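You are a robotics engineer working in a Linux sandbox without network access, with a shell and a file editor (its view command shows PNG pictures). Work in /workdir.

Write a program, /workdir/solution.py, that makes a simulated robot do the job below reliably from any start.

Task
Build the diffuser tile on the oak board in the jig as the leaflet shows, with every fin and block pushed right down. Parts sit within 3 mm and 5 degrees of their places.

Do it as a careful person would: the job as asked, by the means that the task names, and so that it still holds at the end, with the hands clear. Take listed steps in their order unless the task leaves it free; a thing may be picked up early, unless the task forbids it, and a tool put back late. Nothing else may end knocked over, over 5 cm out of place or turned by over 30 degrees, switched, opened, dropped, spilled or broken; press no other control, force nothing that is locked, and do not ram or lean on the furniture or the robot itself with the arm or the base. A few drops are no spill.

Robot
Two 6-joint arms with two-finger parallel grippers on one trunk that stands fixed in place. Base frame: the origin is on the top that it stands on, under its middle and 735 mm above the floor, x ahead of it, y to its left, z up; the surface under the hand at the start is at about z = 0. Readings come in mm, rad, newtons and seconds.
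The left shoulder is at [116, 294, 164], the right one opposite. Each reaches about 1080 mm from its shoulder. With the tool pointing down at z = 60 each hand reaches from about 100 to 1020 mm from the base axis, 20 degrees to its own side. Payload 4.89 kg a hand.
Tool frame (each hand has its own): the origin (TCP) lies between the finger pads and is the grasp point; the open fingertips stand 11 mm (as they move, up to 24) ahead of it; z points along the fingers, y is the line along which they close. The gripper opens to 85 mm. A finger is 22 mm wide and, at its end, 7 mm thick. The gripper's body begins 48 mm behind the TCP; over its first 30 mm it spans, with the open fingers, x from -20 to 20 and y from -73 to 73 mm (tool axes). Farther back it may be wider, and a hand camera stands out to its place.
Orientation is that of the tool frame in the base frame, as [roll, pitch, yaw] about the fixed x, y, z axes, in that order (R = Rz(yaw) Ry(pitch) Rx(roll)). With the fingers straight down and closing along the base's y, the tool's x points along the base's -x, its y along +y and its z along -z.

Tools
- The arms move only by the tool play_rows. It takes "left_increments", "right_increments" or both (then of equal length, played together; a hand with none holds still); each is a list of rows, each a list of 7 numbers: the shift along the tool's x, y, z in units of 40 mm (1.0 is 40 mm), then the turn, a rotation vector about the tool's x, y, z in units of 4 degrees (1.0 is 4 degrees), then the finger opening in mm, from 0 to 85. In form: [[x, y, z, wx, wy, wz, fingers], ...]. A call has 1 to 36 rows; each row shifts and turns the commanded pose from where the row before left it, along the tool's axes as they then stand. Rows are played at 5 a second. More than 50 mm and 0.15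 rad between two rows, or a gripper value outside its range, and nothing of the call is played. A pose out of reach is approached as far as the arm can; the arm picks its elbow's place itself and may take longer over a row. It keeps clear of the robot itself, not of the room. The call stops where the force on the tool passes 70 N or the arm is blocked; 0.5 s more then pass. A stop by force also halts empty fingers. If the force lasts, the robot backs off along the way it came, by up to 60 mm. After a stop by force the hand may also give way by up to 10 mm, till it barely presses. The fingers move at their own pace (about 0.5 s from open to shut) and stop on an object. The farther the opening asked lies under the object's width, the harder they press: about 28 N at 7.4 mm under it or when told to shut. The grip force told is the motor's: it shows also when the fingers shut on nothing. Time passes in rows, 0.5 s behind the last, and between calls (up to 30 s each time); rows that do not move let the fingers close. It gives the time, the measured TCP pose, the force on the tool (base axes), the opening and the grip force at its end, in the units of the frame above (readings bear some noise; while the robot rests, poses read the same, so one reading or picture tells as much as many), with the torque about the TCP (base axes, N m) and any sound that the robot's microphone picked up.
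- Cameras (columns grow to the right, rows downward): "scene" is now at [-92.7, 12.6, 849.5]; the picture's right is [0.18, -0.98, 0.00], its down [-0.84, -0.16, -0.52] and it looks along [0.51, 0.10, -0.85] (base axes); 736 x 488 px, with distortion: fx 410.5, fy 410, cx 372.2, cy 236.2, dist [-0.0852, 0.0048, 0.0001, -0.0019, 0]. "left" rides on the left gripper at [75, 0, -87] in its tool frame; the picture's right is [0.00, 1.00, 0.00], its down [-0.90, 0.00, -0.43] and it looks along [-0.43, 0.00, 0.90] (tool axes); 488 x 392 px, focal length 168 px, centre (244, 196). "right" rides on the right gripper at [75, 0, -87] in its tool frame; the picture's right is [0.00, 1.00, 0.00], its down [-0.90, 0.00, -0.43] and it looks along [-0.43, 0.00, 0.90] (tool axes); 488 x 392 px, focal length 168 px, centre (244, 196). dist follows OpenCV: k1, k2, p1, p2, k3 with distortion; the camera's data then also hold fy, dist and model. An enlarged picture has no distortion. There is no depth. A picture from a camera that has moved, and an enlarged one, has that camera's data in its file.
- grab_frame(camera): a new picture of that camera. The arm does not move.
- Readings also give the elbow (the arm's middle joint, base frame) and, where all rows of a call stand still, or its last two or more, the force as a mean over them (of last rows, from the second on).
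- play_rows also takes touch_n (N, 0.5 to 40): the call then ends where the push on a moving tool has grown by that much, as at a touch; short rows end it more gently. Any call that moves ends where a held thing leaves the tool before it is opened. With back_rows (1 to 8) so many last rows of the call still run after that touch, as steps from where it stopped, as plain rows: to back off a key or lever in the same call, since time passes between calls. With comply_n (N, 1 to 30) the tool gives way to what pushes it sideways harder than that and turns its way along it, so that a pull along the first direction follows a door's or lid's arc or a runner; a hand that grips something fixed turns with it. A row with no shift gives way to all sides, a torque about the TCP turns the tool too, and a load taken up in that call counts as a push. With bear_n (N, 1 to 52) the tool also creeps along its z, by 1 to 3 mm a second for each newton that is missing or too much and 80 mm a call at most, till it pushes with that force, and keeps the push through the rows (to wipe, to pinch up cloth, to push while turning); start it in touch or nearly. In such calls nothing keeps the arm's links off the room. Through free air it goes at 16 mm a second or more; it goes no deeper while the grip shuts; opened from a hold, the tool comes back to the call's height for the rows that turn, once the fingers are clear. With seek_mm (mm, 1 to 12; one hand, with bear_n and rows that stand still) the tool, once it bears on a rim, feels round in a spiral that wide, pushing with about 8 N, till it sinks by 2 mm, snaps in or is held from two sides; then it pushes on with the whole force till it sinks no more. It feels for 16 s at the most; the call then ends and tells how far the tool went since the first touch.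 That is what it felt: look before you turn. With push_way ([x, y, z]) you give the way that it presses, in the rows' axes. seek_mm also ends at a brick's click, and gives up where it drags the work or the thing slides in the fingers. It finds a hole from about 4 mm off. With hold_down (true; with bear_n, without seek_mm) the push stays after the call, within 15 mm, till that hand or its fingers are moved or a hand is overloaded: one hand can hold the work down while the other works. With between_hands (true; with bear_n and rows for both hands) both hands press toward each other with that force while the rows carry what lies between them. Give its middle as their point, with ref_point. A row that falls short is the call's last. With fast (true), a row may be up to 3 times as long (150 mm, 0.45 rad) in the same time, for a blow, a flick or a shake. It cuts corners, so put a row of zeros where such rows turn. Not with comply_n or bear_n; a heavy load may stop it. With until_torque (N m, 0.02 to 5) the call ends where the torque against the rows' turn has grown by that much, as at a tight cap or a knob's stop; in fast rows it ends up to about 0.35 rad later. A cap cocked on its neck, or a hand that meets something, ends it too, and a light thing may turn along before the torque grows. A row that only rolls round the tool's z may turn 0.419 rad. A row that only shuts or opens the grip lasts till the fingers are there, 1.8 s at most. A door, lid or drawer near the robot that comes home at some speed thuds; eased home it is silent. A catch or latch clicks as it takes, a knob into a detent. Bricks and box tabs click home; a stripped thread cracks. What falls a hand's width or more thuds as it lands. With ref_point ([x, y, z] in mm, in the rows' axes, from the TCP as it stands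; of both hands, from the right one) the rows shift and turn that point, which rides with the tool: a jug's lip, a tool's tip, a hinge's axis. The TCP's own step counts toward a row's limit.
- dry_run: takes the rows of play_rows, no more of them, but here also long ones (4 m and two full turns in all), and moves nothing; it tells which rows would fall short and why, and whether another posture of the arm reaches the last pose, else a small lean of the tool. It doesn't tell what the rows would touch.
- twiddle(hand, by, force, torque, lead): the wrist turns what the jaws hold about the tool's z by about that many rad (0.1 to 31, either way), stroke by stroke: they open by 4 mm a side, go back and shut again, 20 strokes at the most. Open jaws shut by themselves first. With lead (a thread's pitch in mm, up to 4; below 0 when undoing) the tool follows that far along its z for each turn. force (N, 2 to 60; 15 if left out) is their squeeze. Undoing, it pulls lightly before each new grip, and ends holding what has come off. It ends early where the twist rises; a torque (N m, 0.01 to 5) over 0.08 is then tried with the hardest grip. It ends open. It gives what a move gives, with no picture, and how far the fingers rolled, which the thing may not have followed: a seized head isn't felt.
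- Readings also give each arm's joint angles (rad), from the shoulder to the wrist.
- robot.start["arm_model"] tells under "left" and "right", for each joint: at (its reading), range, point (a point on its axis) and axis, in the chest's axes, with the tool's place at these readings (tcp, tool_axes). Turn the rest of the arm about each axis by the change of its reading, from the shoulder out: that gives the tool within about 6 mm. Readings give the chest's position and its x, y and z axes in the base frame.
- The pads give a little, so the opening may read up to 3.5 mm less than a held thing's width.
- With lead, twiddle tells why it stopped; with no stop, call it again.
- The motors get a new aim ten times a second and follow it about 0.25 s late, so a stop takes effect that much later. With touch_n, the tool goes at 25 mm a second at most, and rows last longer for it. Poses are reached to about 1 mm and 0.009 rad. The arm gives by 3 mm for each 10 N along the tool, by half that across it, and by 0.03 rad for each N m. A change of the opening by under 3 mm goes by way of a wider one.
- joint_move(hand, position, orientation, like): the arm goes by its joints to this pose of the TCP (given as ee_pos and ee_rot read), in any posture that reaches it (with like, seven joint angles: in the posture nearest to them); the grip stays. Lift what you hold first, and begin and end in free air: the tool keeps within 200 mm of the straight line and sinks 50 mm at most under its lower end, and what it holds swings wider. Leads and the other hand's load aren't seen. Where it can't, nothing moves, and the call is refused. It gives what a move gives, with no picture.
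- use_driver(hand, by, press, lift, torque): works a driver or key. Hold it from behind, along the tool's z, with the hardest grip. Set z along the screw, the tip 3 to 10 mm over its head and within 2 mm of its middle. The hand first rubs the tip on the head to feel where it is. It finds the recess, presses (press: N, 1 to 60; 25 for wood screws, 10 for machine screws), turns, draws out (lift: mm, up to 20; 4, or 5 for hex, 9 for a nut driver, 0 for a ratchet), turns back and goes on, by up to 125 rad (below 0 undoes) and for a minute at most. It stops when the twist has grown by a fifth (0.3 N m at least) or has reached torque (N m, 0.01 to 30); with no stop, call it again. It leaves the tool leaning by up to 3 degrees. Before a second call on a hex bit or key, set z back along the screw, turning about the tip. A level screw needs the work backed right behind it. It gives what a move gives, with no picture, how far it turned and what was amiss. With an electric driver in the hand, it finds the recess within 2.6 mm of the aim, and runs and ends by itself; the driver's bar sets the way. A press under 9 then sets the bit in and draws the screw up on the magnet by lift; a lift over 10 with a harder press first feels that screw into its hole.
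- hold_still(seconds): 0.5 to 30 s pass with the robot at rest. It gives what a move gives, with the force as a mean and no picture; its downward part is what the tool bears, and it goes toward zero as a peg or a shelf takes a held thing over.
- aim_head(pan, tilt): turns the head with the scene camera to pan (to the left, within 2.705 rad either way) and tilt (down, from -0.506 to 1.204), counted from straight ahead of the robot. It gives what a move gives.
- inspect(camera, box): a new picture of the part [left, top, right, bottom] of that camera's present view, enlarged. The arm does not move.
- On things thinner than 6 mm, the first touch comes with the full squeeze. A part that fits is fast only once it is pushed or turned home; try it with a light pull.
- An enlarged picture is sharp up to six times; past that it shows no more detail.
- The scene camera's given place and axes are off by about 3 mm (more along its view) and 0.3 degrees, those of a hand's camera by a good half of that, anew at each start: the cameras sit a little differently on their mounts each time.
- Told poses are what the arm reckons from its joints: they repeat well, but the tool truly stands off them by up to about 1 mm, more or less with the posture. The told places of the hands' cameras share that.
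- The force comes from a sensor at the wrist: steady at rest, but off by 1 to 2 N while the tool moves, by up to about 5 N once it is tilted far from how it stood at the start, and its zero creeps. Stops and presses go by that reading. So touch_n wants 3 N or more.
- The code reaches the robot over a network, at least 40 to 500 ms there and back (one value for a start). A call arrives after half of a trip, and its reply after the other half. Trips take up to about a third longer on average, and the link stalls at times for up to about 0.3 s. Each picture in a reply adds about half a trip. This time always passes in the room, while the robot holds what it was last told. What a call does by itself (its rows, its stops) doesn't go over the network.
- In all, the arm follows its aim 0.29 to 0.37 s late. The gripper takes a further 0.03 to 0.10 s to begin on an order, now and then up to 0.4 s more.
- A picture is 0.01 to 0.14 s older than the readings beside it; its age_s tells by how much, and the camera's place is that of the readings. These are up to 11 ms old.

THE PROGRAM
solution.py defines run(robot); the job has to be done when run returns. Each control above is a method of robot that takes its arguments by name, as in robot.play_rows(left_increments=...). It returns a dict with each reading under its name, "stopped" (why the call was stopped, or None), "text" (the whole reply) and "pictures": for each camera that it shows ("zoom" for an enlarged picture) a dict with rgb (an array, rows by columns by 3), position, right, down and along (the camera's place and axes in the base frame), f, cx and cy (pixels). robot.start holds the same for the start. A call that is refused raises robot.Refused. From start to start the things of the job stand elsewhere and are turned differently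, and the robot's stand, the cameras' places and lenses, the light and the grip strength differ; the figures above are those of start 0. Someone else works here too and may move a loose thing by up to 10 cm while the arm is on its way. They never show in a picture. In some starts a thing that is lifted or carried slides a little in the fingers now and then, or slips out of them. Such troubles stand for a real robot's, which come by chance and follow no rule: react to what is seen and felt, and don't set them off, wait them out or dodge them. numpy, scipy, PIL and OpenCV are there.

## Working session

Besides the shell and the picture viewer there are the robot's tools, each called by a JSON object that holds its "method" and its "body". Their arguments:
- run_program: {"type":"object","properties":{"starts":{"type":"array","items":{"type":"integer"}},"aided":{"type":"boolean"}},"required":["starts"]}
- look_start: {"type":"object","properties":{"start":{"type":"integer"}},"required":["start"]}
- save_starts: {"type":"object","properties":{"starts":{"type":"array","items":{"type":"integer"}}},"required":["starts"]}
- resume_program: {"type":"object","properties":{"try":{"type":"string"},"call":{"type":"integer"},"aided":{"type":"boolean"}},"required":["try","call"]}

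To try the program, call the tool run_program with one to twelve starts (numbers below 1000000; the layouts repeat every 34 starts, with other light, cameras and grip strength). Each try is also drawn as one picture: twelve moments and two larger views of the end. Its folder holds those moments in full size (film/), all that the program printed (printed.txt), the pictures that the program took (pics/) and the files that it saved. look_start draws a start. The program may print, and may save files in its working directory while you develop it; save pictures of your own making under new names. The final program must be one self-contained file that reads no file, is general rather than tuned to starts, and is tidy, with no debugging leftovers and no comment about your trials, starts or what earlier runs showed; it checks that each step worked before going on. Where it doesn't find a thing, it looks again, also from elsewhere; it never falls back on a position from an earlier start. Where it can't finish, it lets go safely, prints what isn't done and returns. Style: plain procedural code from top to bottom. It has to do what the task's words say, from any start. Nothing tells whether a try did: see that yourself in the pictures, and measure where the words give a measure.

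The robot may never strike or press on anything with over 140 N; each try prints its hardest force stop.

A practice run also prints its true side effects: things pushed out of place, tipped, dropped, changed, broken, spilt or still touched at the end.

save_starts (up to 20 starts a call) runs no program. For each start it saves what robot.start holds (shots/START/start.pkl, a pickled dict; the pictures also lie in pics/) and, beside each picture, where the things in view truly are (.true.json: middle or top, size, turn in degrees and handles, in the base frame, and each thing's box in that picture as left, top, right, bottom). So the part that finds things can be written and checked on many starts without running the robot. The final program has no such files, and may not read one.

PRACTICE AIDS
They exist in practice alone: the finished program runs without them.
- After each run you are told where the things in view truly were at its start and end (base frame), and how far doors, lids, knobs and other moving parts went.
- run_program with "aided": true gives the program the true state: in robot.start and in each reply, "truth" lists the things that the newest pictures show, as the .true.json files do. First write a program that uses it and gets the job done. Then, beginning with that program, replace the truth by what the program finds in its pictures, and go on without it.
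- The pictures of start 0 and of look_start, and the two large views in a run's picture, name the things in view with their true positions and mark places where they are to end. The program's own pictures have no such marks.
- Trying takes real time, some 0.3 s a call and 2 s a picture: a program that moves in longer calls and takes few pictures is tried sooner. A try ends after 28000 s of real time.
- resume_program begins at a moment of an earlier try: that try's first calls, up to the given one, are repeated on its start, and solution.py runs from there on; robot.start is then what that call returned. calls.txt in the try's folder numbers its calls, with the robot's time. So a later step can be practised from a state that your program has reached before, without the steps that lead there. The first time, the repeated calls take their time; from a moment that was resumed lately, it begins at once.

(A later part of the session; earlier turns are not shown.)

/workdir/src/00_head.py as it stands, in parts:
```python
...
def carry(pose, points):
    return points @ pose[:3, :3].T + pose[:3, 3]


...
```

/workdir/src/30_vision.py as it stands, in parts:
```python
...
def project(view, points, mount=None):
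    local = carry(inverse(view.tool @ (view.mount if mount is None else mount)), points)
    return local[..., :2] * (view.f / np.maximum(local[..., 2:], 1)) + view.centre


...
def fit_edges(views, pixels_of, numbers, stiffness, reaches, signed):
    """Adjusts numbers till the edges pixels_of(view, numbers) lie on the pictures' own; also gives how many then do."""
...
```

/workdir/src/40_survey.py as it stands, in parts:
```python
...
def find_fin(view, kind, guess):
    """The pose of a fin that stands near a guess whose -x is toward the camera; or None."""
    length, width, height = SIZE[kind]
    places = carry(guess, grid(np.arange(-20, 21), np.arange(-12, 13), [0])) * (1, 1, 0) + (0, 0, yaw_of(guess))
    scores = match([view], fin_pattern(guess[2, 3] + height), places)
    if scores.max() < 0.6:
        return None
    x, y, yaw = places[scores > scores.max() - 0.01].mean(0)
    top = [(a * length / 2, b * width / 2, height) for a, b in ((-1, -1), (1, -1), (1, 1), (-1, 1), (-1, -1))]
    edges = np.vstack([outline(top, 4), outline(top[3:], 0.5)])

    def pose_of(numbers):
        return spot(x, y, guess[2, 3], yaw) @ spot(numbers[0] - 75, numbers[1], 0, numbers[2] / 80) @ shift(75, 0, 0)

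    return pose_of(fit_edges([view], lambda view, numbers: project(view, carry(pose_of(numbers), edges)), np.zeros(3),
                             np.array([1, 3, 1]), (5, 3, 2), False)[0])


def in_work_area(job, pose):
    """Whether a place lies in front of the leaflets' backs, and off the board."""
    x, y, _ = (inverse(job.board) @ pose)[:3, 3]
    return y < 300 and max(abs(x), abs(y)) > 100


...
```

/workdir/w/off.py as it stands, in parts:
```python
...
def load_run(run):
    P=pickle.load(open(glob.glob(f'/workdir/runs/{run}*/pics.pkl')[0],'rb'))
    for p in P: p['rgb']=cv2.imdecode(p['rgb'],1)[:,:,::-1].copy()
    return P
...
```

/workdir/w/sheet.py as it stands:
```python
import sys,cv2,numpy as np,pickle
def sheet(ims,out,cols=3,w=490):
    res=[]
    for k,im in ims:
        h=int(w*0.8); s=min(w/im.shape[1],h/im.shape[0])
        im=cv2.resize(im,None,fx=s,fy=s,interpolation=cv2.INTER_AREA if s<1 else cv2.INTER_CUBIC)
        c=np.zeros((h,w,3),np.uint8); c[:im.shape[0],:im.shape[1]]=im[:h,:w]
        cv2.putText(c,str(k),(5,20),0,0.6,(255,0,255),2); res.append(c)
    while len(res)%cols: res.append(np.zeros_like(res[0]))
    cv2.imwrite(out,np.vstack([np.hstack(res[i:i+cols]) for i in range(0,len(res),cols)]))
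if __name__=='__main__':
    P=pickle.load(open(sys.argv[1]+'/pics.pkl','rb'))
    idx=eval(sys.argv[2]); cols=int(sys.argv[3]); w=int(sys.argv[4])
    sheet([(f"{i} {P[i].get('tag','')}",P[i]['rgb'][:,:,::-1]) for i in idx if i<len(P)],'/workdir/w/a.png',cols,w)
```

```bash
cd /workdir && cat src/50_job.py w/dev.py w/build.sh
```

```text
# ---------------------------------------------------------------- taking and placing

HOVER = 80
LOAD_WINDOW = {True: (138, 55, 350, 225), False: (150, 120, 338, 271)}


def raised(pose, by):
    return shift(0, 0, by) @ pose


def grip_on(kind, pitch=0):
    """The tool's pose in the frame of a part that it holds by the top, closing along the part's y."""
    _, width, height = SIZE[kind]
    return shift(0, 0, height - (20 if kind in FINS else 13)) @ turn(0, pitch, 0) @ DOWN @ shift(0, 0, -fingertip(width))


def alike_poses(part):
    """The poses in which the part fills the same space as it does now."""
    if part.kind in FINS:
        return [part.pose, part.pose @ turn(0, 0, np.pi)]
    over = shift(0, 0, SIZE[part.kind][2]) @ turn(np.pi, 0, 0)
    return [part.pose @ flip @ turn(0, 0, k * np.pi / 2) for flip in (np.eye(4), over) for k in range(4)]


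def grasp_plans(job, hand, part, pitches=(0,), skews=(0,)):
    """The ways in which a hand can take a part, each with what it costs."""
    plans, now = [], posture_of(hand, job.aim[hand])
    for pose, pitch, skew in itertools.product(alike_poses(part), pitches, skews):
        grip = grip_on(part.kind, pitch)
        tool = shift(*pose[:3, 3]) @ turn(0, 0, skew) @ shift(*-pose[:3, 3]) @ pose @ grip
        if tool[2, 2] < -0.3 and abs(tool[2, 1]) < 0.3:
            plans.append(Record(hand=hand, part=part, grip=grip, tool=tool, cost=60 * abs(pitch) + 200 * abs(skew)))
    if not plans:
        return []
    postures = np.array([[posture_of(hand, raised(plan.tool, rise)) for rise in (0, HOVER / 2, HOVER)] for plan in plans])
    openings = (28, 20) if part.kind in FINS else (70, 62) if any(skews) else (62, 50)
    gaps = [clearance(job, hand, postures.reshape(-1, 6), opening, skip=part, alone=True).reshape(-1, 3) for opening in openings]
    for plan, ends, wide, narrow in zip(plans, postures, *gaps):
        plan.opening, gap = (openings[0], wide) if wide.min() > 3 else (openings[1], narrow)
        plan.gap, plan.headroom = gap.min(), gap[2]
        failures = sum(failed == hand and np.abs(tool - plan.tool).max() < 8 and tool[:3, 0] @ plan.tool[:3, 0] > 0.9
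                       for failed, tool in job.failures)
        plan.cost += (0.1 * distance(plan.tool, job.aim[hand]) + 6 * abs(ends[0, 5] - now[5]) + 15 * (wide.min() <= 3)
                      - 3 * min(plan.gap, 8) - min(plan.headroom, 25) + 100 * failures)
    return sorted((plan for plan in plans if plan.gap > 1), key=lambda plan: plan.cost)


def resting_place(job, hand, part, grip):
    """The tool's pose that stands a part on a free spot from which the building hand can take it; or None."""
    length, width, _ = SIZE[part.kind]
    places = carry(job.board, grid(np.arange(-480, 481, 30), np.arange(-330, 121, 30), [0]))
    free = (shades_at(job.views, places[:, None] + ring(90, 90, 0, 3)) == TABLE).any(0).all(1)
    room = np.full(len(places), 80.0 if part.kind in BLOCKS else 110.0)
    for thing in job.fixtures + without(job.parts, part):
        local = carry(inverse(thing.pose), places + (0, 0, 10))
        room = np.minimum(room, (local @ WAYS.T - (thing.corners @ WAYS.T).max(0)).max(1))
    cost = np.linalg.norm(places - (0.7 * job.board + 0.3 * part.pose)[:3, 3], axis=1) - 10 * room
    before = part.pose
    for k in np.argsort(cost):
        if free[k] and room[k] > np.hypot(length, width) / 2 + 10:
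            poses = [spot(*places[k, :2], 0, yaw_of(job.aim[hand]) + np.pi + turned * np.pi / 6)
                     for turned in sorted(range(-5, 7), key=abs)]
            gaps = clearance(job, hand, np.array([posture_of(hand, raised(pose @ grip, rise)) for pose in poses
                                                  for rise in (0, HOVER)]), width + 16, skip=part, alone=True).reshape(-1, 2)
            for pose, (low, high) in zip(poses, gaps):
                part.pose = pose
                reachable = low > 2 and high > 20 and any(plan.headroom > 25 for plan in grasp_plans(job, job.builder, part))
                part.pose = before
                if reachable:
                    return pose @ grip
    return None


def choose_grasp(job, kind):
    """A straight grasp by the building hand if there is one, else any that can bring a part within its reach."""
    parts = [part for part in job.parts if part.kind == kind]
    plans = [plan for part in parts for plan in grasp_plans(job, job.builder, part) if plan.tool[2, 2] < -0.95]
    if plans:
        return Record(**vars(min(plans, key=lambda plan: plan.cost)), rest=None)
    pitches = np.radians([0, 15, -15, 30, -30, 45, -45, 53, -53, 60, -60, 67, -67]) if kind in BLOCKS else (0,)
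    skews = np.radians([0, 8, -8, 16, -16, 24, -24]) if kind in BLOCKS else (0,)
    plans = [plan for part in parts for hand in SIDE for plan in grasp_plans(job, hand, part, pitches, skews)]
    for plan in sorted(plans, key=lambda plan: plan.cost)[:8]:
        plan.rest = resting_place(job, plan.hand, plan.part, plan.grip)
        if plan.rest is not None:
            return plan
    return None


def look_closely(job, plan):
    """Looks at a part from above it, and brings its place and those of the blocks around it up to date."""
    hand, part = plan.hand, plan.part
    view = look(job, hand, CLOSE_WINDOW)
    hide_leaflets(job, [view])
    find_blocks(job, [view], part.pose, (132, 132), (1.5, 4))
    pose = find_fin(view, part.kind, plan.tool @ inverse(plan.grip)) if part.kind in FINS else None
    if pose is not None:
        part.pose = pose
    elif any(other is part for other in job.parts):
        part.misses += 1
        job.failures.append((hand, plan.tool))
        job.parts = job.parts if part.misses < 2 else without(job.parts, part)
        return
    for other in job.parts:
        if other.kind == part.kind and distance(other.pose, part.pose) < 25:
            other.seen_from = job.aim[hand]


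def look_for(job, kind):
    """Looks over the next stretch of the table for a missing part."""
    if job.searches >= 24:
        raise Setback(f"no {kind} part is found that a hand can take")
    y, x = grid((-60, -220), (0, -300, 300, -550, 550))[job.searches % 10]
    hand = job.builder if job.searches // 10 % 2 == 0 else OTHER[job.builder]
    job.searches += 1
    view = look_at(job, carry(job.board, np.array([x, y, 0])), hand, 330)
    if view:
        hide_leaflets(job, [view])
        find_blocks(job, [view], job.board @ shift(x, y, 0), (330, 330), (3, 6))


def grasp(job, plan):
    hand, part = plan.hand, plan.part
    part.seen_from = None
    job.opening[hand] = plan.opening
    settle(job, hand, raised(plan.tool, HOVER - 12))
    if straight(job, hand, plan.tool, 5, touch_n=8):
        raise Setback("the fingers met something on the way down")
    set_fingers(job, hand, 0)
    if abs(job.reading[hand + "_width"] - SIZE[part.kind][1] + 0.75) > 3:
        raise Setback(f"the fingers did not close on the {part.kind} part")
    job.load[hand] = Record(part=part, pose=inverse(plan.grip))
    play(job, hand, [raised(plan.tool, rise) for rise in (4, 12, 24, 40, 60, HOVER)])


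def let_go(job, hand, spare):
    part = job.load[hand].part
    part.pose = job.aim[hand] @ job.load[hand].pose
    job.load[hand] = None
    set_fingers(job, hand, SIZE[part.kind][1] + spare)


def set_down(job, hand, rest):
    """Stands what the hand holds on the table."""
    part = job.load[hand].part
    go(job, hand, raised(rest, HOVER), [rest])
    straight(job, hand, raised(rest, 25), 20)
    straight(job, hand, raised(rest, -6), 3, touch_n=5)
    let_go(job, hand, 16)
    part.pose = spot(*part.pose[:2, 3], 0, yaw_of(part.pose))
    straight(job, hand, raised(rest, HOVER), 20)


def take(job, kind):
    """Ends with the building hand holding a part of this kind by its top."""
    for _ in range(14):
        plan = choose_grasp(job, kind)
        if plan is None:
            look_for(job, kind)
            continue
        hover = raised(plan.tool, HOVER)
        step = inverse(job.aim[plan.hand]) @ hover
        try:
            if plan.part.seen_from is not job.aim[plan.hand] or np.abs(step[:3, 3]).max() > 25 or step[0, 0] < 0.85:
                job.opening[plan.hand] = max(plan.opening, 40)
                go(job, plan.hand, hover, [plan.tool])
                look_closely(job, plan)
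                continue
            grasp(job, plan)
        except Setback:
            job.failures.append((plan.hand, plan.tool))
            raise
        if plan.rest is None:
            return
        set_down(job, plan.hand, plan.rest)
    raise Setback(f"no {kind} part could be taken")


def held_edges(kind):
    """The edges of a held part that the hand's camera sees."""
    x, y, z = np.array(SIZE[kind]) * (0.5, 0.5, 1)
    if kind in FINS:
        chains = [[(-x, -y, z), (-x, y, z)]] + [[(a, side, z), (b, side, z)] for side in (-y, y) for a, b in ((-x, -76), (-65, -29))]
        return np.vstack([outline(chain, 2.0 if k else 0.5) for k, chain in enumerate(chains)])
    chains = [[(-x, y, z), (-x, y, 0), (-x, -y, 0), (-x, -y, z), (-x, y, z)], [(x, -y, z), (x, y, z)]]
    return np.vstack([outline(chain, 4) for chain in chains])


def measure_load(job, hand):
    """Finds how the part lies between the fingers."""
    load = job.load[hand]
    view = look(job, hand, LOAD_WINDOW[load.part.kind in FINS])
    edges = held_edges(load.part.kind)

    def pose_of(numbers):
        return shift(*numbers[:3]) @ shift(0, 0, 16) @ turn(0, numbers[3] / 60, 0) @ shift(0, 0, -16) @ load.pose

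    def pixels_of(view, numbers):
        return project(view, carry(view.tool @ pose_of(numbers), edges))

    numbers, share = fit_edges([view], pixels_of, np.zeros(4), np.array([0.1, 1, 1.5, 1.5]), (12, 8, 5, 3), False)
    load.pose = pose_of(numbers * (1, 0, 1, 1))
    return numbers, share


def push(job, hand, goal, force):
    """Goes down to a pose, and on after each touch for as long as that gains ground; gives what is left to go."""
    for _ in range(5):
        before = job.aim[hand][2, 3]
        if not straight(job, hand, raised(job.aim[hand], goal[2, 3] - before), 3, touch_n=force):
            break
        if before - job.aim[hand][2, 3] < 0.6 or job.aim[hand][2, 3] - goal[2, 3] < 3.5:
            break
    return tool_pose(job.reading, hand)[2, 3] - goal[2, 3]


def press(job, hand, top, force):
    """Shuts the fingers and presses with their tips on a point; gives how far above it they came to rest."""
    point = spot(*top[:3, 3], yaw_of(job.aim[hand]) + np.pi) @ DOWN @ shift(0, 0, -fingertip(0))
    above = raised(point, job.aim[hand][2, 3] - point[2, 3])
    job.opening[hand] = 0
    play(job, hand, [between(job.aim[hand], above, k / 4) for k in range(1, 5)])
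    return push(job, hand, raised(point, -3), force) - 3


def seat_poses(job, hand, step):
    """The step's seat as the part may be turned in it, the handiest first; those without room are left out."""
    options = []
    for seat in (job.board @ step.seat, job.board @ step.seat @ turn(0, 0, np.pi)):
        tool = seat @ grip_on(step.kind)
        tool = raised(tool, max(LATTICE_TOP + 24 - tool[2, 3], 0) + 12)
        gap = room_for(job, hand, [tool, raised(tool, HOVER)], 0, skip=job.load[hand] and job.load[hand].part)
        swing = abs(posture_of(hand, tool)[5] - posture_of(hand, job.aim[hand])[5])
        if gap > 2:
            options.append((4 * swing - 2 * min(gap, 12), seat))
    return [seat for _, seat in sorted(options, key=lambda option: option[0])]


def insert(job, step):
    """Sets the held part into its seat and lets go of it."""
    hand = job.builder
    seats = seat_poses(job, hand, step)
    if not seats:
        raise Setback("the seat is out of reach")
    seat, load = seats[0], job.load[hand]
    rim = (BOARD_TOP if step.kind == "birch" else LATTICE_TOP) - step.seat[2, 3]
    hover = raised(seat @ grip_on(step.kind), 96 - step.seat[2, 3])
    go(job, hand, hover, [raised(hover, -40)])
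    for x, y in ((0, 0), (0, 0), (2, 0), (-2, 0), (0, 2), (0, -2)):
        measure_load(job, hand)
        home = seat @ shift(x, y, 0) @ inverse(load.pose)
        tips = carry(home, grid((-11, 11), [0], [fingertip(SIZE[step.kind][1])]))[:, 2].min() - job.board[2, 3]
        short = max(LATTICE_TOP + 1.5 - tips, 0) if step.kind in BLOCKS else 0
        settle(job, hand, raised(home, rim + 8))
        left = push(job, hand, raised(home, short or -2), 12)
        if left < (2 if short else 3.5):
            let_go(job, hand, 18 if step.kind in FINS else 10)
            return
        straight(job, hand, raised(job.aim[hand], hover[2, 3] - job.aim[hand][2, 3]), 10)
    raise Setback(f"the {step.name} does not go in")


def press_home(job, step):
    """Presses the part right down with the fingertips, and checks by their height that it is."""
    hand = job.builder
    top = job.board @ step.seat @ shift(0, 0, SIZE[step.kind][2])
    straight(job, hand, raised(job.aim[hand], max(top[2, 3] + 32 - job.aim[hand][2, 3], 8)), 15)
    proud = press(job, hand, top, 12)
    if proud > 1.2:
        proud = press(job, hand, top, 25)
    straight(job, hand, raised(job.aim[hand], 130 - job.aim[hand][2, 3]))
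    if abs(proud) > 1.6:
        raise Setback(f"the {step.name} is not right down")
    return proud


def recover(job):
    """Frees the hands after a setback: what one still holds is stood on the table, and both are lifted."""
    for hand in SIDE:
        load = job.load[hand]
        if load and job.reading[hand + "_width"] < SIZE[load.part.kind][1] - 4:
            load.part.pose = job.aim[hand] @ load.pose
            load.part.pose = spot(*load.part.pose[:2, 3], RACK_FLOOR * (load.part.kind in FINS), yaw_of(load.part.pose))
            job.load[hand] = load = None
        if not load and job.reading[hand + "_width"] > 3 and job.opening[hand] == 0:
            set_fingers(job, hand, min(job.reading[hand + "_width"] + 12, 85))
        straight(job, hand, raised(job.aim[hand], max(150 - job.aim[hand][2, 3], 0)), 15)
        rest = load and resting_place(job, hand, load.part, inverse(load.pose))
        if rest is not None:
            set_down(job, hand, rest)


def build_steps():
    steps = [Record(kind="birch", name=f"birch fin {k + 1}", seat=shift(0, -y, BOARD_TOP - GROOVE_DEPTH)) for k, y in enumerate(LANES)]
    steps += [Record(kind="walnut", name=f"walnut fin {k + 1}", seat=spot(x, 0, BOARD_TOP, np.pi / 2)) for k, x in enumerate(LANES)]
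    for (row, kinds), y in zip(ROWS.items(), (PITCH, 0, -PITCH)):
        steps += [Record(kind=kind, name=f"{kind} block of the {row} row",
                         seat=spot((kinds.index(kind) - 1) * PITCH, y, BOARD_TOP, np.pi / 2)) for kind in BLOCKS]
    return steps


def choose_builder(job, steps):
    def merit(hand):
        seats = sum(bool(seat_poses(job, hand, step)) for step in steps)
        return 10 * seats + sum((3 if part.kind in FINS else 1) * bool(grasp_plans(job, hand, part)) for part in job.parts)

    return max(SIDE, key=lambda hand: merit(hand) - np.linalg.norm(job.board[:3, 3] - shoulder(hand)) / 1000)


def do_step(job, step):
    for _ in range(6):
        try:
            take(job, step.kind)
            part = job.load[job.builder].part
            insert(job, step)
            press_home(job, step)
        except Setback as setback:
            print(f"{step.name}: {setback}")
            recover(job)
        else:
            job.parts = without(job.parts, part)
            job.fixtures.append(new_part(step.kind, job.board @ step.seat))
            return
    raise Setback(f"gave up on the {step.name}")


def run(robot):
    job = Record(robot=robot, reading=robot.start, aim={hand: tool_pose(robot.start, hand) for hand in SIDE},
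                 opening=dict.fromkeys(SIDE, 85), load=dict.fromkeys(SIDE), mount=dict.fromkeys(SIDE, MOUNT),
                 tints={hand: [] for hand in SIDE}, leaflets=[], fixtures=[], parts=[], failures=[], searches=0)
    steps = build_steps()
    try:
        survey(job)
        job.builder = choose_builder(job, steps)
        calibrate(job, job.builder)
        while steps:
            do_step(job, steps[0])
            steps.pop(0)
        print("The tile is built.")
    except (Setback, robot.Refused) as setback:
        print(f"Stopped: {setback}. Not done: {', '.join(step.name for step in steps)}.")
    for hand in SIDE:
        straight(job, hand, raised(job.aim[hand], max(200 - job.aim[hand][2, 3], 0)))


# ======== development logger ========
import pickle, traceback, time
np.set_printoptions(precision=1, suppress=True, linewidth=200)
LOG, PICS, LIMIT = [], [], 620
def log(job, *a):
    LOG.append(f"[{job.robot.n:3d} {job.reading['time']:6.1f}] " + ' '.join(str(x) for x in a))
class Spy:
    def __init__(s, robot): s.robot = robot; s.start = robot.start; s.Refused = robot.Refused; s.n = 0; s.truth = None; s.pic = None
    def __getattr__(s, name):
        def call(**kw):
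            s.n += 1
            if s.n > LIMIT: raise RuntimeError('dev call limit')
            r = getattr(s.robot, name)(**kw); s.truth = r.get('truth', s.truth)
            if r.get('pictures'): s.pic = list(r['pictures'].values())[-1]
            return r
        return call
def xyy(T): return f"({T[0,3]:.1f},{T[1,3]:.1f},{T[2,3]:.1f},{np.degrees(yaw_of(T)):.1f})"
def true_of(job, kind, p):
    c = [t for t in job.robot.truth or [] if kind in t['name']]
    return min(c, key=lambda t: np.linalg.norm(np.array(t['centre']) - p)) if c else None
def held_truth(job, hand):
    load = job.load[hand]
    if not load: return ''
    T = tool_pose(job.reading, hand); k = load.part.kind
    c = carry(T @ load.pose, np.array([0, 0, SIZE[k][2] / 2])); t = true_of(job, k, c)
    return '' if not t else f"true-held {(np.array(t['centre']) - c) @ T[:3,:3]} tilt {t.get('tilt')} z{t['foot_top_z']}"
def wrap(name, after):
    f = globals()[name]
    def g(job, *a, **kw):
        try: r = f(job, *a, **kw)
        except Setback as e:
            if not hasattr(e, 'told'): e.told = 1; log(job, 'SETBACK in', name, e, [ (h, xyy(job.aim[h]), job.reading[h + '_width']) for h in SIDE if job.aim[h][2,3] < 500])
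            raise
        m = after(job, r, *a, **kw)
        if m: log(job, name, m)
        return r
    globals()[name] = g
def _look(job, r, hand, window=None):
    PICS.append(dict(job.robot.pic, rgb=cv2.imencode('.jpg', r.rgb[:, :, ::-1], [1, 96])[1], hand=hand, n=job.robot.n, window=window, mount=job.mount[hand], truth=job.robot.truth, tint=np.median(job.tints[hand] or [np.ones(3)], 0),
        load=job.load[hand] and (job.load[hand].part.kind, job.load[hand].pose), r={k: v for k, v in job.reading.items() if k not in ('pictures', 'text', 'truth', 'arm_model')}))
def parts_report(job, parts):
    o = []
    for p in parts:
        c = carry(p.pose, np.array([0, 0, SIZE[p.kind][2] / 2])); t = true_of(job, p.kind, c); q = 180 if p.kind in FINS else 90
        o.append(p.kind[0] + xyy(p.pose) + (f" err{c - t['centre']} {(np.degrees(yaw_of(p.pose)) - t['yaw'] + q / 2) % q - q / 2:.0f}" if t else ''))
    return ' | '.join(o)
wrap('look', _look)
wrap('play', lambda job, r, hand, tools, **kw: (f"{hand[0]} {xyy(job.aim[hand])} {'touch' if r else ''} {held_truth(job, hand)}" if job.load[hand] and job.robot.truth else None))
wrap('survey', lambda job, r: f"board {xyy(job.board)} leaf {[xyy(l) for l in job.leaflets]} " + ' '.join(p.kind[0] + xyy(p.pose) for p in job.parts[::4][:2] + job.parts[8:]))
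wrap('calibrate', lambda job, r, hand: f"{hand} board {xyy(job.board)} mount {job.mount[hand][:3,3]}")
wrap('look_closely', lambda job, r, plan: f"#{len(PICS)-1} {plan.hand[0]} " + (parts_report(job, [p for p in job.parts if p.seen_from is job.aim[plan.hand]]) or 'NOT SEEN ' + plan.part.kind + xyy(plan.part.pose) + str(true_of(job, plan.part.kind, plan.part.pose[:3,3]))))
wrap('look_for', lambda job, r, kind: f"#{len(PICS)-1} {kind} " + parts_report(job, [p for p in job.parts if p.kind == kind]) + ' TRUE ' + str([(t['centre'], t['yaw'], t['tilt']) for t in job.robot.truth or [] if kind in t['name']]))
wrap('grasp', lambda job, r, plan: f"{plan.hand[0]} {plan.part.kind} {xyy(plan.tool)} tilt {np.degrees(np.arccos(min(1,-plan.tool[2,2]))):.0f} open {plan.opening} gap {plan.gap:.0f} w {job.reading[plan.hand + '_width']} {'RELAY' if plan.rest is not None else ''}")
wrap('measure_load', lambda job, r, hand: f"#{len(PICS)-1} {r} {held_truth(job, hand)}")
wrap('push', lambda job, r, hand, goal, force: f"left {r:.1f} f {np.array(job.reading[hand + '_ft_force'])}" if job.load[hand] else None)
wrap('press_home', lambda job, r, step: f"{step.name} {r:.1f}")
for _n in ('insert', 'take', 'travel', 'set_down', 'recover'): wrap(_n, lambda *a, **k: None)
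_run = run
def run(robot):
    spy = Spy(robot)
    try: _run(spy)
    except Exception: print(traceback.format_exc()[-900:])
    open('log.txt', 'w').write('\n'.join(LOG) + '\n'); pickle.dump(PICS, open('pics.pkl', 'wb'))
    print('calls', spy.n, 'pics', len(PICS), LOG[-1][:12])
cd /workdir; cat src/*.py > solution.py; if [ "$1" = dev ]; then cat w/dev.py >> solution.py; fi; python3 -c "import solution" && wc -l solution.py
```

```bash
cd /workdir && cat w/off.py w/t9.py && ls runs | tail -20 && nproc && grep -v " play " runs/012_start0/log.txt | head -40
```

```text
import sys,pickle,glob,time
src=''.join(open(f).read() for f in sorted(glob.glob('/workdir/src/*.py')))
exec(compile(src,'src','exec'))
sys.path.insert(0,'/workdir/w')
from sheet import sheet
np.set_printoptions(precision=1,suppress=True,linewidth=170)
COL=np.array([[0,0,0],[90,90,90],[160,90,40],[255,255,255],[60,130,190],[0,255,255],[160,200,0],[0,0,255],[255,0,255]],np.uint8)
class Fake:
    def grab_frame(s,camera): return {'pictures':{camera:s.p}}
    def inspect(s,camera,box): return {'pictures':{'zoom':s.p}}
def newjob():
    return Record(robot=Fake(),tints={h:[] for h in SIDE},mount={h:MOUNT for h in SIDE},opening={h:85 for h in SIDE},load={h:None for h in SIDE},fixtures=[],parts=[],aim={},failures=[],searches=0)
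def view_of(job,p):
    job.robot.p=p; job.reading=p['r']; job.aim={h:tool_pose(p['r'],h) for h in SIDE}
    return look(job,p['hand'],None if p['f']<170 else (0,0,1,1))
def draw(im,v,pts,c):
    for u in project(v,pts): 
        if abs(u).max()<5000: cv2.circle(im,(int(u[0]*8),int(u[1]*8)),8,c,-1,cv2.LINE_AA,3)
def truths(P):
    T={}
    for p in P:
        for t in p.get('truth') or []: T[(t['name'],*np.round(np.array(t['centre'])/8))]=t
    return list(T.values())
def load_run(run):
    P=pickle.load(open(glob.glob(f'/workdir/runs/{run}*/pics.pkl')[0],'rb'))
    for p in P: p['rgb']=cv2.imdecode(p['rgb'],1)[:,:,::-1].copy()
    return P
def view2(p):
    job=newjob(); job.mount[p['hand']]=p['mount']; job.tints[p['hand']]=[p['tint']]*9
    return view_of(job,p)
from off import *
P=load_run('012')
for k in (15,16,17,19):
    v=view2(P[k])
    t=min([t for t in P[k]['truth'] if 'birch' in t['name']],key=lambda t:np.hypot(*(t['centre'][:2]-v.tool[:2,3])))
    T=spot(*t['centre'][:2],6,yaw_of(v.tool)+np.pi)
    print(k,[(lambda F:(*(F[:2,3]-T[:2,3]).round(1).tolist(),round(np.degrees(yaw_of(F)),1)) if F is not None else None)(find_fin(v,'birch',T@spot(a,b,0,np.radians(c)))) for a,b,c in ((0,0,0),(5,4,1.5),(-8,-3,-2),(0,6,2))])
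005_start21
005_start25
005_start3
005_start4
005_start40
005_start55
006_start9
007_start0
008_start0
009_start0
010_start0
011_start34
011_start37
011_start38
011_start43
011_start44
011_start55
011_start59
011_start61
012_start0
2
[ 39   81.9] survey board (532.1,73.5,0.0,179.6) leaf ['(195.2,-166.0,0.0,-0.0)', '(825.8,-139.6,0.0,178.6)'] b(769.5,175.2,6.0,154.3) w(388.8,214.4,6.0,98.2) y(143.2,305.5,0.0,58.4) y(838.5,257.9,0.0,-11.0) y(939.9,16.2,0.0,-2.2) t(199.4,152.5,0.0,47.1) t(138.9,-22.7,0.0,5.5) t(218.1,58.3,0.0,83.6) r(909.5,93.1,0.0,34.6) r(91.8,91.4,0.0,59.2) r(300.3,36.0,0.0,-4.5)
[ 57  127.0] calibrate left board (530.1,75.1,-0.4,-179.9) mount [ 74.7  -0.2 -86.5]
[ 61  132.3] look_closely #15 l NOT SEEN birch
[ 64  135.3] look_closely #16 l NOT SEEN birch
[ 67  138.6] look_closely #17 l b(756.3,143.6,6.0,154.1) err[ 1.3 -0.4  0. ] 0
[ 73  151.7] grasp l birch (756.3,143.6,55.9,-25.9) tilt 0 open 28 gap 5 w 5.9 
[ 78  160.6] measure_load #18 (array([ 0.1, -0.1,  0.4, -1.3]), np.float64(0.8392857142857143)) true-held [-0.4  0.1 -0.1] tilt 1 z[95.0, 142.0]
[ 80  164.8] push left 2.0 f [-2.5 -0.2  5.9]
[ 92  182.7] press_home birch fin 1 [-0.3 -0.2]
[ 96  188.9] look_closely #19 l b(770.3,176.7,6.0,154.1) err[-0.7  0.7  0. ] 0
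[103  202.6] grasp l birch (770.3,176.7,55.9,154.1) tilt 0 open 28 gap 11 w 5.9 
[106  206.5] measure_load #20 (array([-0. , -0. ,  1.6, -0.5]), np.float64(1.0)) true-held [ 0.5 -0.4 -1.2] tilt 0 z[95.0, 141.0]
[109  211.9] push left 1.4 f [ 0.  -1.1  2.8]
[121  229.7] press_home birch fin 2 [-0.2  0.1]
[146  273.1] look_for #26 birch 
[173  325.5] look_for #32 birch 
[202  402.0] look_for #38 birch 
[229  468.1] look_for #44 birch 
[254  519.6] look_for #50 birch 
[281  580.0] look_for #56 birch 
[306  652.7] look_for #62 birch 
[330  696.1] look_for #68 birch 
[358  764.9] look_for #74 birch 
[386  844.1] look_for #80 birch 
[408  884.8] look_for #86 birch 
[435  937.3] look_for #92 birch 
[466 1015.2] look_for #98 birch 
[491 1078.7] look_for #104 birch 
[491 1078.7] SETBACK in take no birch part could be taken [('left', '(47.7,118.7,330.4,-159.8)', 0.0)]
[521 1136.7] look_for #110 birch 
[546 1194.6] look_for #116 birch 
[574 1271.7] look_for #122 birch 
[598 1315.3] look_for #128 birch 
[622 1379.7] look_for #134 birch 
[651 1460.3] look_for #140 birch 
[674 1502.6] look_for #146 birch 
[699 1553.4] look_for #152 birch 
[729 1629.9] look_for #158 birch 
[756 1695.8] look_for #164 birch 
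[780 1746.6] look_for #170 birch 
```

```bash
cd /workdir && cat w/sheet.py && cat > w/v1.py <<'E'
from off import *
P=load_run('012')
ims=[P[k]['rgb'][:,:,::-1].copy() for k in (15,16,17,19)]
print([i.shape for i in ims])
cv2.imwrite('/workdir/w/o.png',np.vstack([np.hstack(ims[:2]),np.hstack(ims[2:])]))
E
cd w && python3 v1.py
```

```text
import sys,cv2,numpy as np,pickle
def sheet(ims,out,cols=3,w=490):
    res=[]
    for k,im in ims:
        h=int(w*0.8); s=min(w/im.shape[1],h/im.shape[0])
        im=cv2.resize(im,None,fx=s,fy=s,interpolation=cv2.INTER_AREA if s<1 else cv2.INTER_CUBIC)
        c=np.zeros((h,w,3),np.uint8); c[:im.shape[0],:im.shape[1]]=im[:h,:w]
        cv2.putText(c,str(k),(5,20),0,0.6,(255,0,255),2); res.append(c)
    while len(res)%cols: res.append(np.zeros_like(res[0]))
    cv2.imwrite(out,np.vstack([np.hstack(res[i:i+cols]) for i in range(0,len(res),cols)]))
if __name__=='__main__':
    P=pickle.load(open(sys.argv[1]+'/pics.pkl','rb'))
    idx=eval(sys.argv[2]); cols=int(sys.argv[3]); w=int(sys.argv[4])
    sheet([(f"{i} {P[i].get('tag','')}",P[i]['rgb'][:,:,::-1]) for i in idx if i<len(P)],'/workdir/w/a.png',cols,w)
[(392, 488, 3), (392, 488, 3), (392, 488, 3), (392, 488, 3)]
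```

View /workdir/w/o.png

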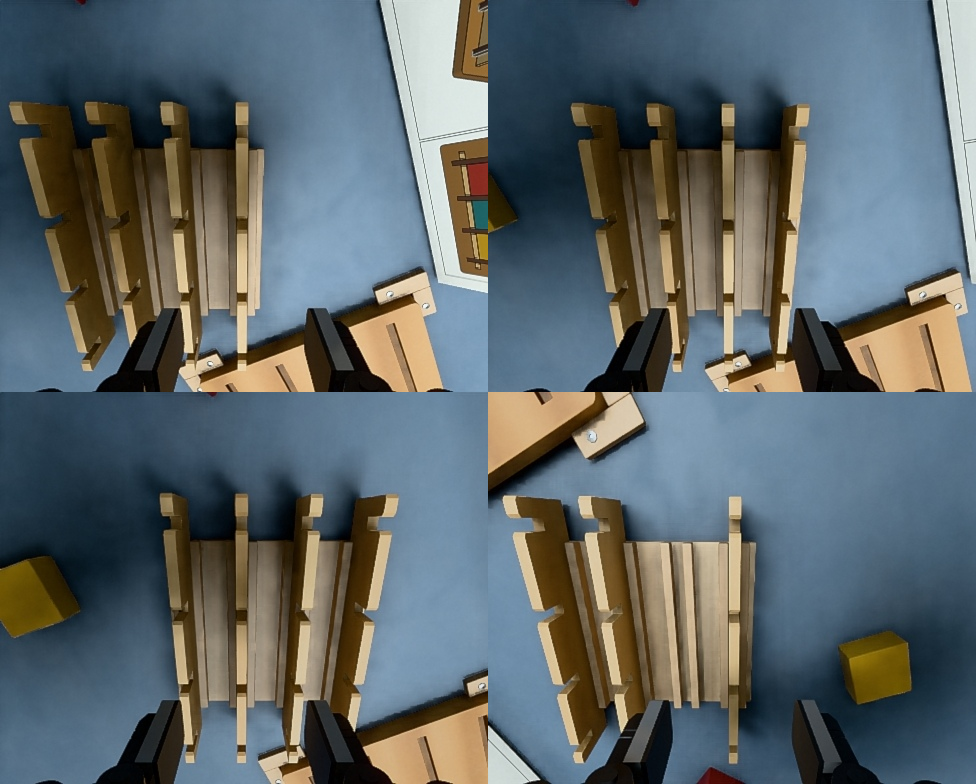

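```bash
cd /workdir && python3 - <<'E'
import re
s=open('src/40_survey.py').read()
old=s[s.index("    return pose_of(fit_edges([view], lambda view"):s.index("def in_work_area")]
new='''    fits = [fit_edges([view], lambda view, numbers: project(view, carry(pose_of(numbers), edges)), np.array([0, 0, skew]),
                      np.array([1, 3, 1]), (3, 2, 2), False) for skew in np.arange(-4.5, 4.6, 1.5)]
    return pose_of(max(fits, key=lambda fit: fit[1])[0])


'''
open('src/40_survey.py','w').write(s.replace(old,new))
E
cd w && time python3 t9.py
```

```text
15 [(0.4, -0.0, np.float64(154.0)), (0.4, -0.0, np.float64(154.0)), (0.4, -0.0, np.float64(154.0)), (1.3, -0.5, np.float64(154.0))]
16 [(0.4, 0.6, np.float64(154.0)), (0.4, 0.6, np.float64(154.1)), (0.4, 0.6, np.float64(154.0)), (0.4, 0.5, np.float64(154.1))]
17 [(0.1, -0.0, np.float64(154.0)), (0.1, -0.0, np.float64(154.0)), (0.1, -0.1, np.float64(154.0)), (0.1, -0.1, np.float64(154.0))]
19 [(-0.1, 0.3, np.float64(-25.9)), (-0.1, 0.3, np.float64(-25.9)), (-0.1, 0.3, np.float64(-25.9)), (-0.1, 0.3, np.float64(-25.9))]
real	0m3.324s
user	0m3.002s
sys	0m0.453s
```

```bash
cd /workdir && sh w/build.sh dev
```

```text
1119 solution.py
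```

{"method": "run_program", "body": {"starts": [68,71,93,95], "aided": true}}

```text
start 68: the program ran to its end; ended at 334 s after 178 calls; force stops 0; side effects: none; picture: runs/013_start68/film.png
truly, at the start (base frame, mm): birch fin middle [771.0, 176.0, 29.0], turned 154.0 degrees; walnut fin middle [388.0, 213.0, 26.0], turned -83.0 degrees; birch fin middle [755.0, 144.0, 29.0], turned 154.0 degrees; walnut fin middle [352.0, 208.0, 26.0], turned -83.0 degrees; birch fin middle [739.0, 111.0, 29.0], turned 154.0 degrees; walnut fin middle [317.0, 204.0, 26.0], turned -83.0 degrees; birch fin middle [723.0, 79.0, 29.0], turned 154.0 degrees; walnut fin middle [281.0, 199.0, 26.0], turned -83.0 degrees; medium teal block middle [221.0, 59.0, 23.0], turned -174.0 degrees; short yellow block middle [839.0, 258.0, 13.0], turned 172.0 degrees; tall red block middle [93.0, 92.0, 32.0], turned 149.0 degrees; short yellow block middle [940.0, 17.0, 13.0], turned 172.0 degrees; tall red block middle [301.0, 37.0, 32.0], turned 171.0 degrees; medium teal block middle [140.0, -23.0, 23.0], turned -171.0 degrees; tall red block middle [908.0, 93.0, 32.0], turned -148.0 degrees; medium teal block middle [202.0, 150.0, 23.0], turned 144.0 degrees
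truly, at the end (base frame, mm): birch fin middle [771.0, 176.0, 29.0], turned 154.0 degrees; walnut fin middle [388.0, 213.0, 26.0], turned -83.0 degrees; birch fin middle [755.0, 144.0, 29.0], turned 154.0 degrees; walnut fin middle [352.0, 208.0, 26.0], turned -83.0 degrees; birch fin middle [593.0, 316.0, 23.0], turned 180.0 degrees; walnut fin middle [317.0, 204.0, 26.0], turned -83.0 degrees; birch fin middle [593.0, 33.0, 21.0], turned 10.0 degrees; walnut fin middle [281.0, 199.0, 26.0], turned -83.0 degrees; medium teal block middle [221.0, 59.0, 23.0], turned -174.0 degrees; short yellow block middle [839.0, 258.0, 13.0], turned 172.0 degrees; tall red block middle [93.0, 92.0, 32.0], turned 149.0 degrees; short yellow block middle [940.0, 17.0, 13.0], turned 172.0 degrees; tall red block middle [301.0, 37.0, 32.0], turned 171.0 degrees; medium teal block middle [140.0, -23.0, 23.0], turned -171.0 degrees; tall red block middle [908.0, 93.0, 32.0], turned -148.0 degrees; medium teal block middle [202.0, 150.0, 23.0], turned 144.0 degrees
birch fin 1: the birch fin 1 is not right down
birch fin 1: the birch fin 1 is not right down
birch fin 1: the birch fin 1 is not right down
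birch fin 1: the birch fin 1 is not right down
birch fin 1: the fingers did not close on the birch part
birch fin 1: the birch fin 1 does not go in
Stopped: gave up on the birch fin 1. Not done: birch fin 1, birch fin 2, birch fin 3, birch fin 4, walnut fin 1, walnut fin 2, walnut fin 3, walnut fin 4, yellow block of the back row, teal block of the back row, red block of the back row, yellow block of the middle row, teal block of the middle row, red block of the middle row, yellow block of the front row, teal block of the front row, red block of the front row.
calls 178 pics 32 [173  326.5]

start 71: the program ran to its end; ended at 444 s after 234 calls; force stops 0; side effects: none; picture: runs/013_start71/film.png
truly, at the start (base frame, mm): birch fin middle [273.0, 284.0, 29.0], turned -110.0 degrees; walnut fin middle [258.0, -127.0, 26.0], turned 19.0 degrees; birch fin middle [307.0, 272.0, 29.0], turned -110.0 degrees; walnut fin middle [270.0, -161.0, 26.0], turned 19.0 degrees; birch fin middle [341.0, 260.0, 29.0], turned -110.0 degrees; walnut fin middle [281.0, -195.0, 26.0], turned 19.0 degrees; birch fin middle [375.0, 248.0, 29.0], turned -110.0 degrees; walnut fin middle [293.0, -229.0, 26.0], turned 19.0 degrees; medium teal block middle [306.0, -310.0, 23.0], turned -68.0 degrees; tall red block middle [265.0, -418.0, 32.0], turned -32.0 degrees; tall red block middle [431.0, -237.0, 32.0], turned -85.0 degrees; medium teal block middle [384.0, -359.0, 23.0], turned -102.0 degrees; medium teal block middle [148.0, -259.0, 23.0], turned -62.0 degrees; short yellow block middle [216.0, -333.0, 13.0], turned 166.0 degrees; leaflet middle [581.0, 292.0, 133.0], turned -81.0 degrees; leaflet middle [566.0, -300.0, 133.0], turned 90.0 degrees
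truly, at the end (base frame, mm): birch fin middle [254.0, 30.0, 35.0], turned -90.0 degrees; walnut fin middle [324.0, 100.0, 38.0], turned 0.0 degrees; birch fin middle [301.0, 30.0, 35.0], turned -90.0 degrees; walnut fin middle [324.0, 53.0, 38.0], turned 0.0 degrees; birch fin middle [348.0, 30.0, 35.0], turned -90.0 degrees; walnut fin middle [325.0, 6.0, 38.0], turned 0.0 degrees; birch fin middle [395.0, 30.0, 35.0], turned -90.0 degrees; walnut fin middle [324.0, -41.0, 38.0], turned 0.0 degrees; medium teal block middle [371.0, 77.0, 41.0], turned 0.0 degrees; short yellow block middle [150.0, 283.0, 13.0], turned -91.0 degrees; tall red block middle [372.0, -17.0, 50.0], turned 0.0 degrees; short yellow block middle [285.0, 444.0, 13.0], turned -73.0 degrees; tall red block middle [431.0, -237.0, 32.0], turned -85.0 degrees; medium teal block middle [384.0, -359.0, 23.0], turned -102.0 degrees; tall red block middle [214.0, 468.0, 32.0], turned -163.0 degrees; medium teal block middle [148.0, -259.0, 23.0], turned -62.0 degrees
yellow block of the middle row: the fingers did not close on the yellow part
Stopped: stopped in row 3 (left hand): the held thing left the tool; the commanded pose is now the measured one. Not done: yellow block of the middle row, teal block of the middle row, red block of the middle row, yellow block of the front row, teal block of the front row, red block of the front row.
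calls 234 pics 39 [232  440.9]

start 93: the program ran to its end; ended at 197 s after 97 calls; force stops 0; side effects: none; picture: runs/013_start93/film.png
truly, at the start (base frame, mm): birch fin middle [231.0, -241.0, 29.0], turned -16.0 degrees; walnut fin middle [616.0, -293.0, 26.0], turned 101.0 degrees; birch fin middle [241.0, -206.0, 29.0], turned -16.0 degrees; walnut fin middle [652.0, -286.0, 26.0], turned 101.0 degrees; birch fin middle [251.0, -172.0, 29.0], turned -16.0 degrees; walnut fin middle [687.0, -278.0, 26.0], turned 101.0 degrees; birch fin middle [261.0, -137.0, 29.0], turned -16.0 degrees; walnut fin middle [722.0, -271.0, 26.0], turned 101.0 degrees; medium teal block middle [699.0, -114.0, 23.0], turned -21.0 degrees; short yellow block middle [88.0, -294.0, 13.0], turned -6.0 degrees; tall red block middle [867.0, -214.0, 32.0], turned 18.0 degrees; short yellow block middle [69.0, -117.0, 13.0], turned -13.0 degrees; tall red block middle [776.0, -122.0, 32.0], turned 18.0 degrees; medium teal block middle [862.0, -134.0, 23.0], turned 46.0 degrees; tall red block middle [92.0, -202.0, 32.0], turned -24.0 degrees; medium teal block middle [800.0, -270.0, 23.0], turned -9.0 degrees
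truly, at the end (base frame, mm): birch fin middle [231.0, -241.0, 29.0], turned -16.0 degrees; walnut fin middle [616.0, -293.0, 26.0], turned 101.0 degrees; birch fin middle [241.0, -206.0, 29.0], turned -16.0 degrees; walnut fin middle [652.0, -286.0, 26.0], turned 101.0 degrees; birch fin middle [470.0, -151.0, 35.0], turned 0.0 degrees; walnut fin middle [687.0, -278.0, 26.0], turned 101.0 degrees; birch fin middle [470.0, -104.0, 35.0], turned 0.0 degrees; walnut fin middle [722.0, -271.0, 26.0], turned 101.0 degrees; medium teal block middle [699.0, -114.0, 23.0], turned -21.0 degrees; short yellow block middle [88.0, -294.0, 13.0], turned -6.0 degrees; tall red block middle [867.0, -214.0, 32.0], turned 18.0 degrees; short yellow block middle [69.0, -117.0, 13.0], turned -13.0 degrees; tall red block middle [776.0, -122.0, 32.0], turned 18.0 degrees; medium teal block middle [862.0, -134.0, 23.0], turned 46.0 degrees; tall red block middle [92.0, -202.0, 32.0], turned -24.0 degrees; medium teal block middle [800.0, -270.0, 23.0], turned -9.0 degrees
birch fin 3: stopped in row 7 (right hand): the arm was blocked (upper arm on something outside); the commanded pose is now the measured one
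birch fin 3: stopped in row 2 (right hand): the arm was blocked (upper arm on something outside); the commanded pose is now the measured one
birch fin 3: stopped in row 15 (right hand): the arm was blocked (upper arm on something outside); the commanded pose is now the measured one
birch fin 3: stopped in row 4 (right hand): the arm was blocked (upper arm on something outside); the commanded pose is now the measured one
birch fin 3: stopped in row 6 (right hand): the arm was blocked (upper arm on something outside); the commanded pose is now the measured one
birch fin 3: stopped in row 3 (right hand): the arm was blocked (upper arm on something outside); the commanded pose is now the measured one
Stopped: gave up on the birch fin 3. Not done: birch fin 3, birch fin 4, walnut fin 1, walnut fin 2, walnut fin 3, walnut fin 4, yellow block of the back row, teal block of the back row, red block of the back row, yellow block of the middle row, teal block of the middle row, red block of the middle row, yellow block of the front row, teal block of the front row, red block of the front row.
Traceback (most recent call last):
  File "solution.py", line 1116, in run
    try: _run(spy)
         ~~~~^^^^^
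  File "solution.py", line 1053, in run
    straight(job, hand, raised(job.aim[hand], max(200 - job.aim[hand][2, 3], 0)))
    ~~~~~~~~^^^^^^^^^^^^^^^^^^^^^^^^^^^^^^^^^^^^^^^^^^^^^^^^^^^^^^^^^^^^^^^^^^^^^
  File "solution.py", line 227, in straight
    return play(job, hand, [between(job.aim[hand], goal, (k + 1) / count) for k in range(count)], **options)
  File "solution.py", line 1085, in g
    try: r = f(job, *a, **kw)
             ~^^^^^^^^^^^^^^^
  File "solution.py", line 220, in play
    raise Setback(stopped)
<run_path>.Setback: stopped in row 2 (right hand): the arm was blocked (upper arm on something outside); the commanded pose is now the measured one

calls 97 pics 18 [ 97  197.1]

start 95: the program ran to its end; ended at 706 s after 384 calls; force stops 0; side effects: none; picture: runs/013_start95/film.png
truly, at the start (base frame, mm): birch fin middle [774.0, 197.0, 29.0], turned -167.0 degrees; walnut fin middle [371.0, 165.0, 26.0], turned -96.0 degrees; birch fin middle [782.0, 162.0, 29.0], turned -167.0 degrees; walnut fin middle [335.0, 169.0, 26.0], turned -96.0 degrees; birch fin middle [790.0, 127.0, 29.0], turned -167.0 degrees; walnut fin middle [300.0, 173.0, 26.0], turned -96.0 degrees; birch fin middle [798.0, 92.0, 29.0], turned -167.0 degrees; walnut fin middle [264.0, 176.0, 26.0], turned -96.0 degrees; medium teal block middle [191.0, 76.0, 23.0], turned -152.0 degrees; short yellow block middle [933.0, 154.0, 13.0], turned -173.0 degrees; tall red block middle [98.0, 196.0, 32.0], turned 175.0 degrees; short yellow block middle [934.0, -70.0, 13.0], turned 175.0 degrees; tall red block middle [273.0, -3.0, 32.0], turned -146.0 degrees; medium teal block middle [115.0, 124.0, 23.0], turned -141.0 degrees; tall red block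 middle [1045.0, -37.0, 32.0], turned -56.0 degrees; medium teal block middle [191.0, 160.0, 23.0], turned 171.0 degrees
truly, at the end (base frame, mm): birch fin middle [530.0, 146.0, 35.0], turned -180.0 degrees; walnut fin middle [601.0, 76.0, 38.0], turned -90.0 degrees; birch fin middle [530.0, 99.0, 35.0], turned -180.0 degrees; walnut fin middle [554.0, 76.0, 38.0], turned -90.0 degrees; birch fin middle [531.0, 5.0, 35.0], turned -180.0 degrees; walnut fin middle [507.0, 76.0, 38.0], turned -90.0 degrees; birch fin middle [530.0, 52.0, 35.0], turned -180.0 degrees; walnut fin middle [460.0, 76.0, 38.0], turned -90.0 degrees; medium teal block middle [483.0, 75.0, 41.0], turned -90.0 degrees; short yellow block middle [577.0, 76.0, 31.0], turned -179.0 degrees; tall red block middle [531.0, 76.0, 50.0], turned 180.0 degrees; short yellow block middle [483.0, 122.0, 31.0], turned -180.0 degrees; tall red block middle [483.0, 29.0, 50.0], turned -90.0 degrees; medium teal block middle [530.0, 123.0, 41.0], turned -90.0 degrees; tall red block middle [578.0, 123.0, 50.0], turned -90.0 degrees; medium teal block middle [577.0, 29.0, 41.0], turned -180.0 degrees
The tile is built.
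calls 384 pics 55 [382  704.1]
```

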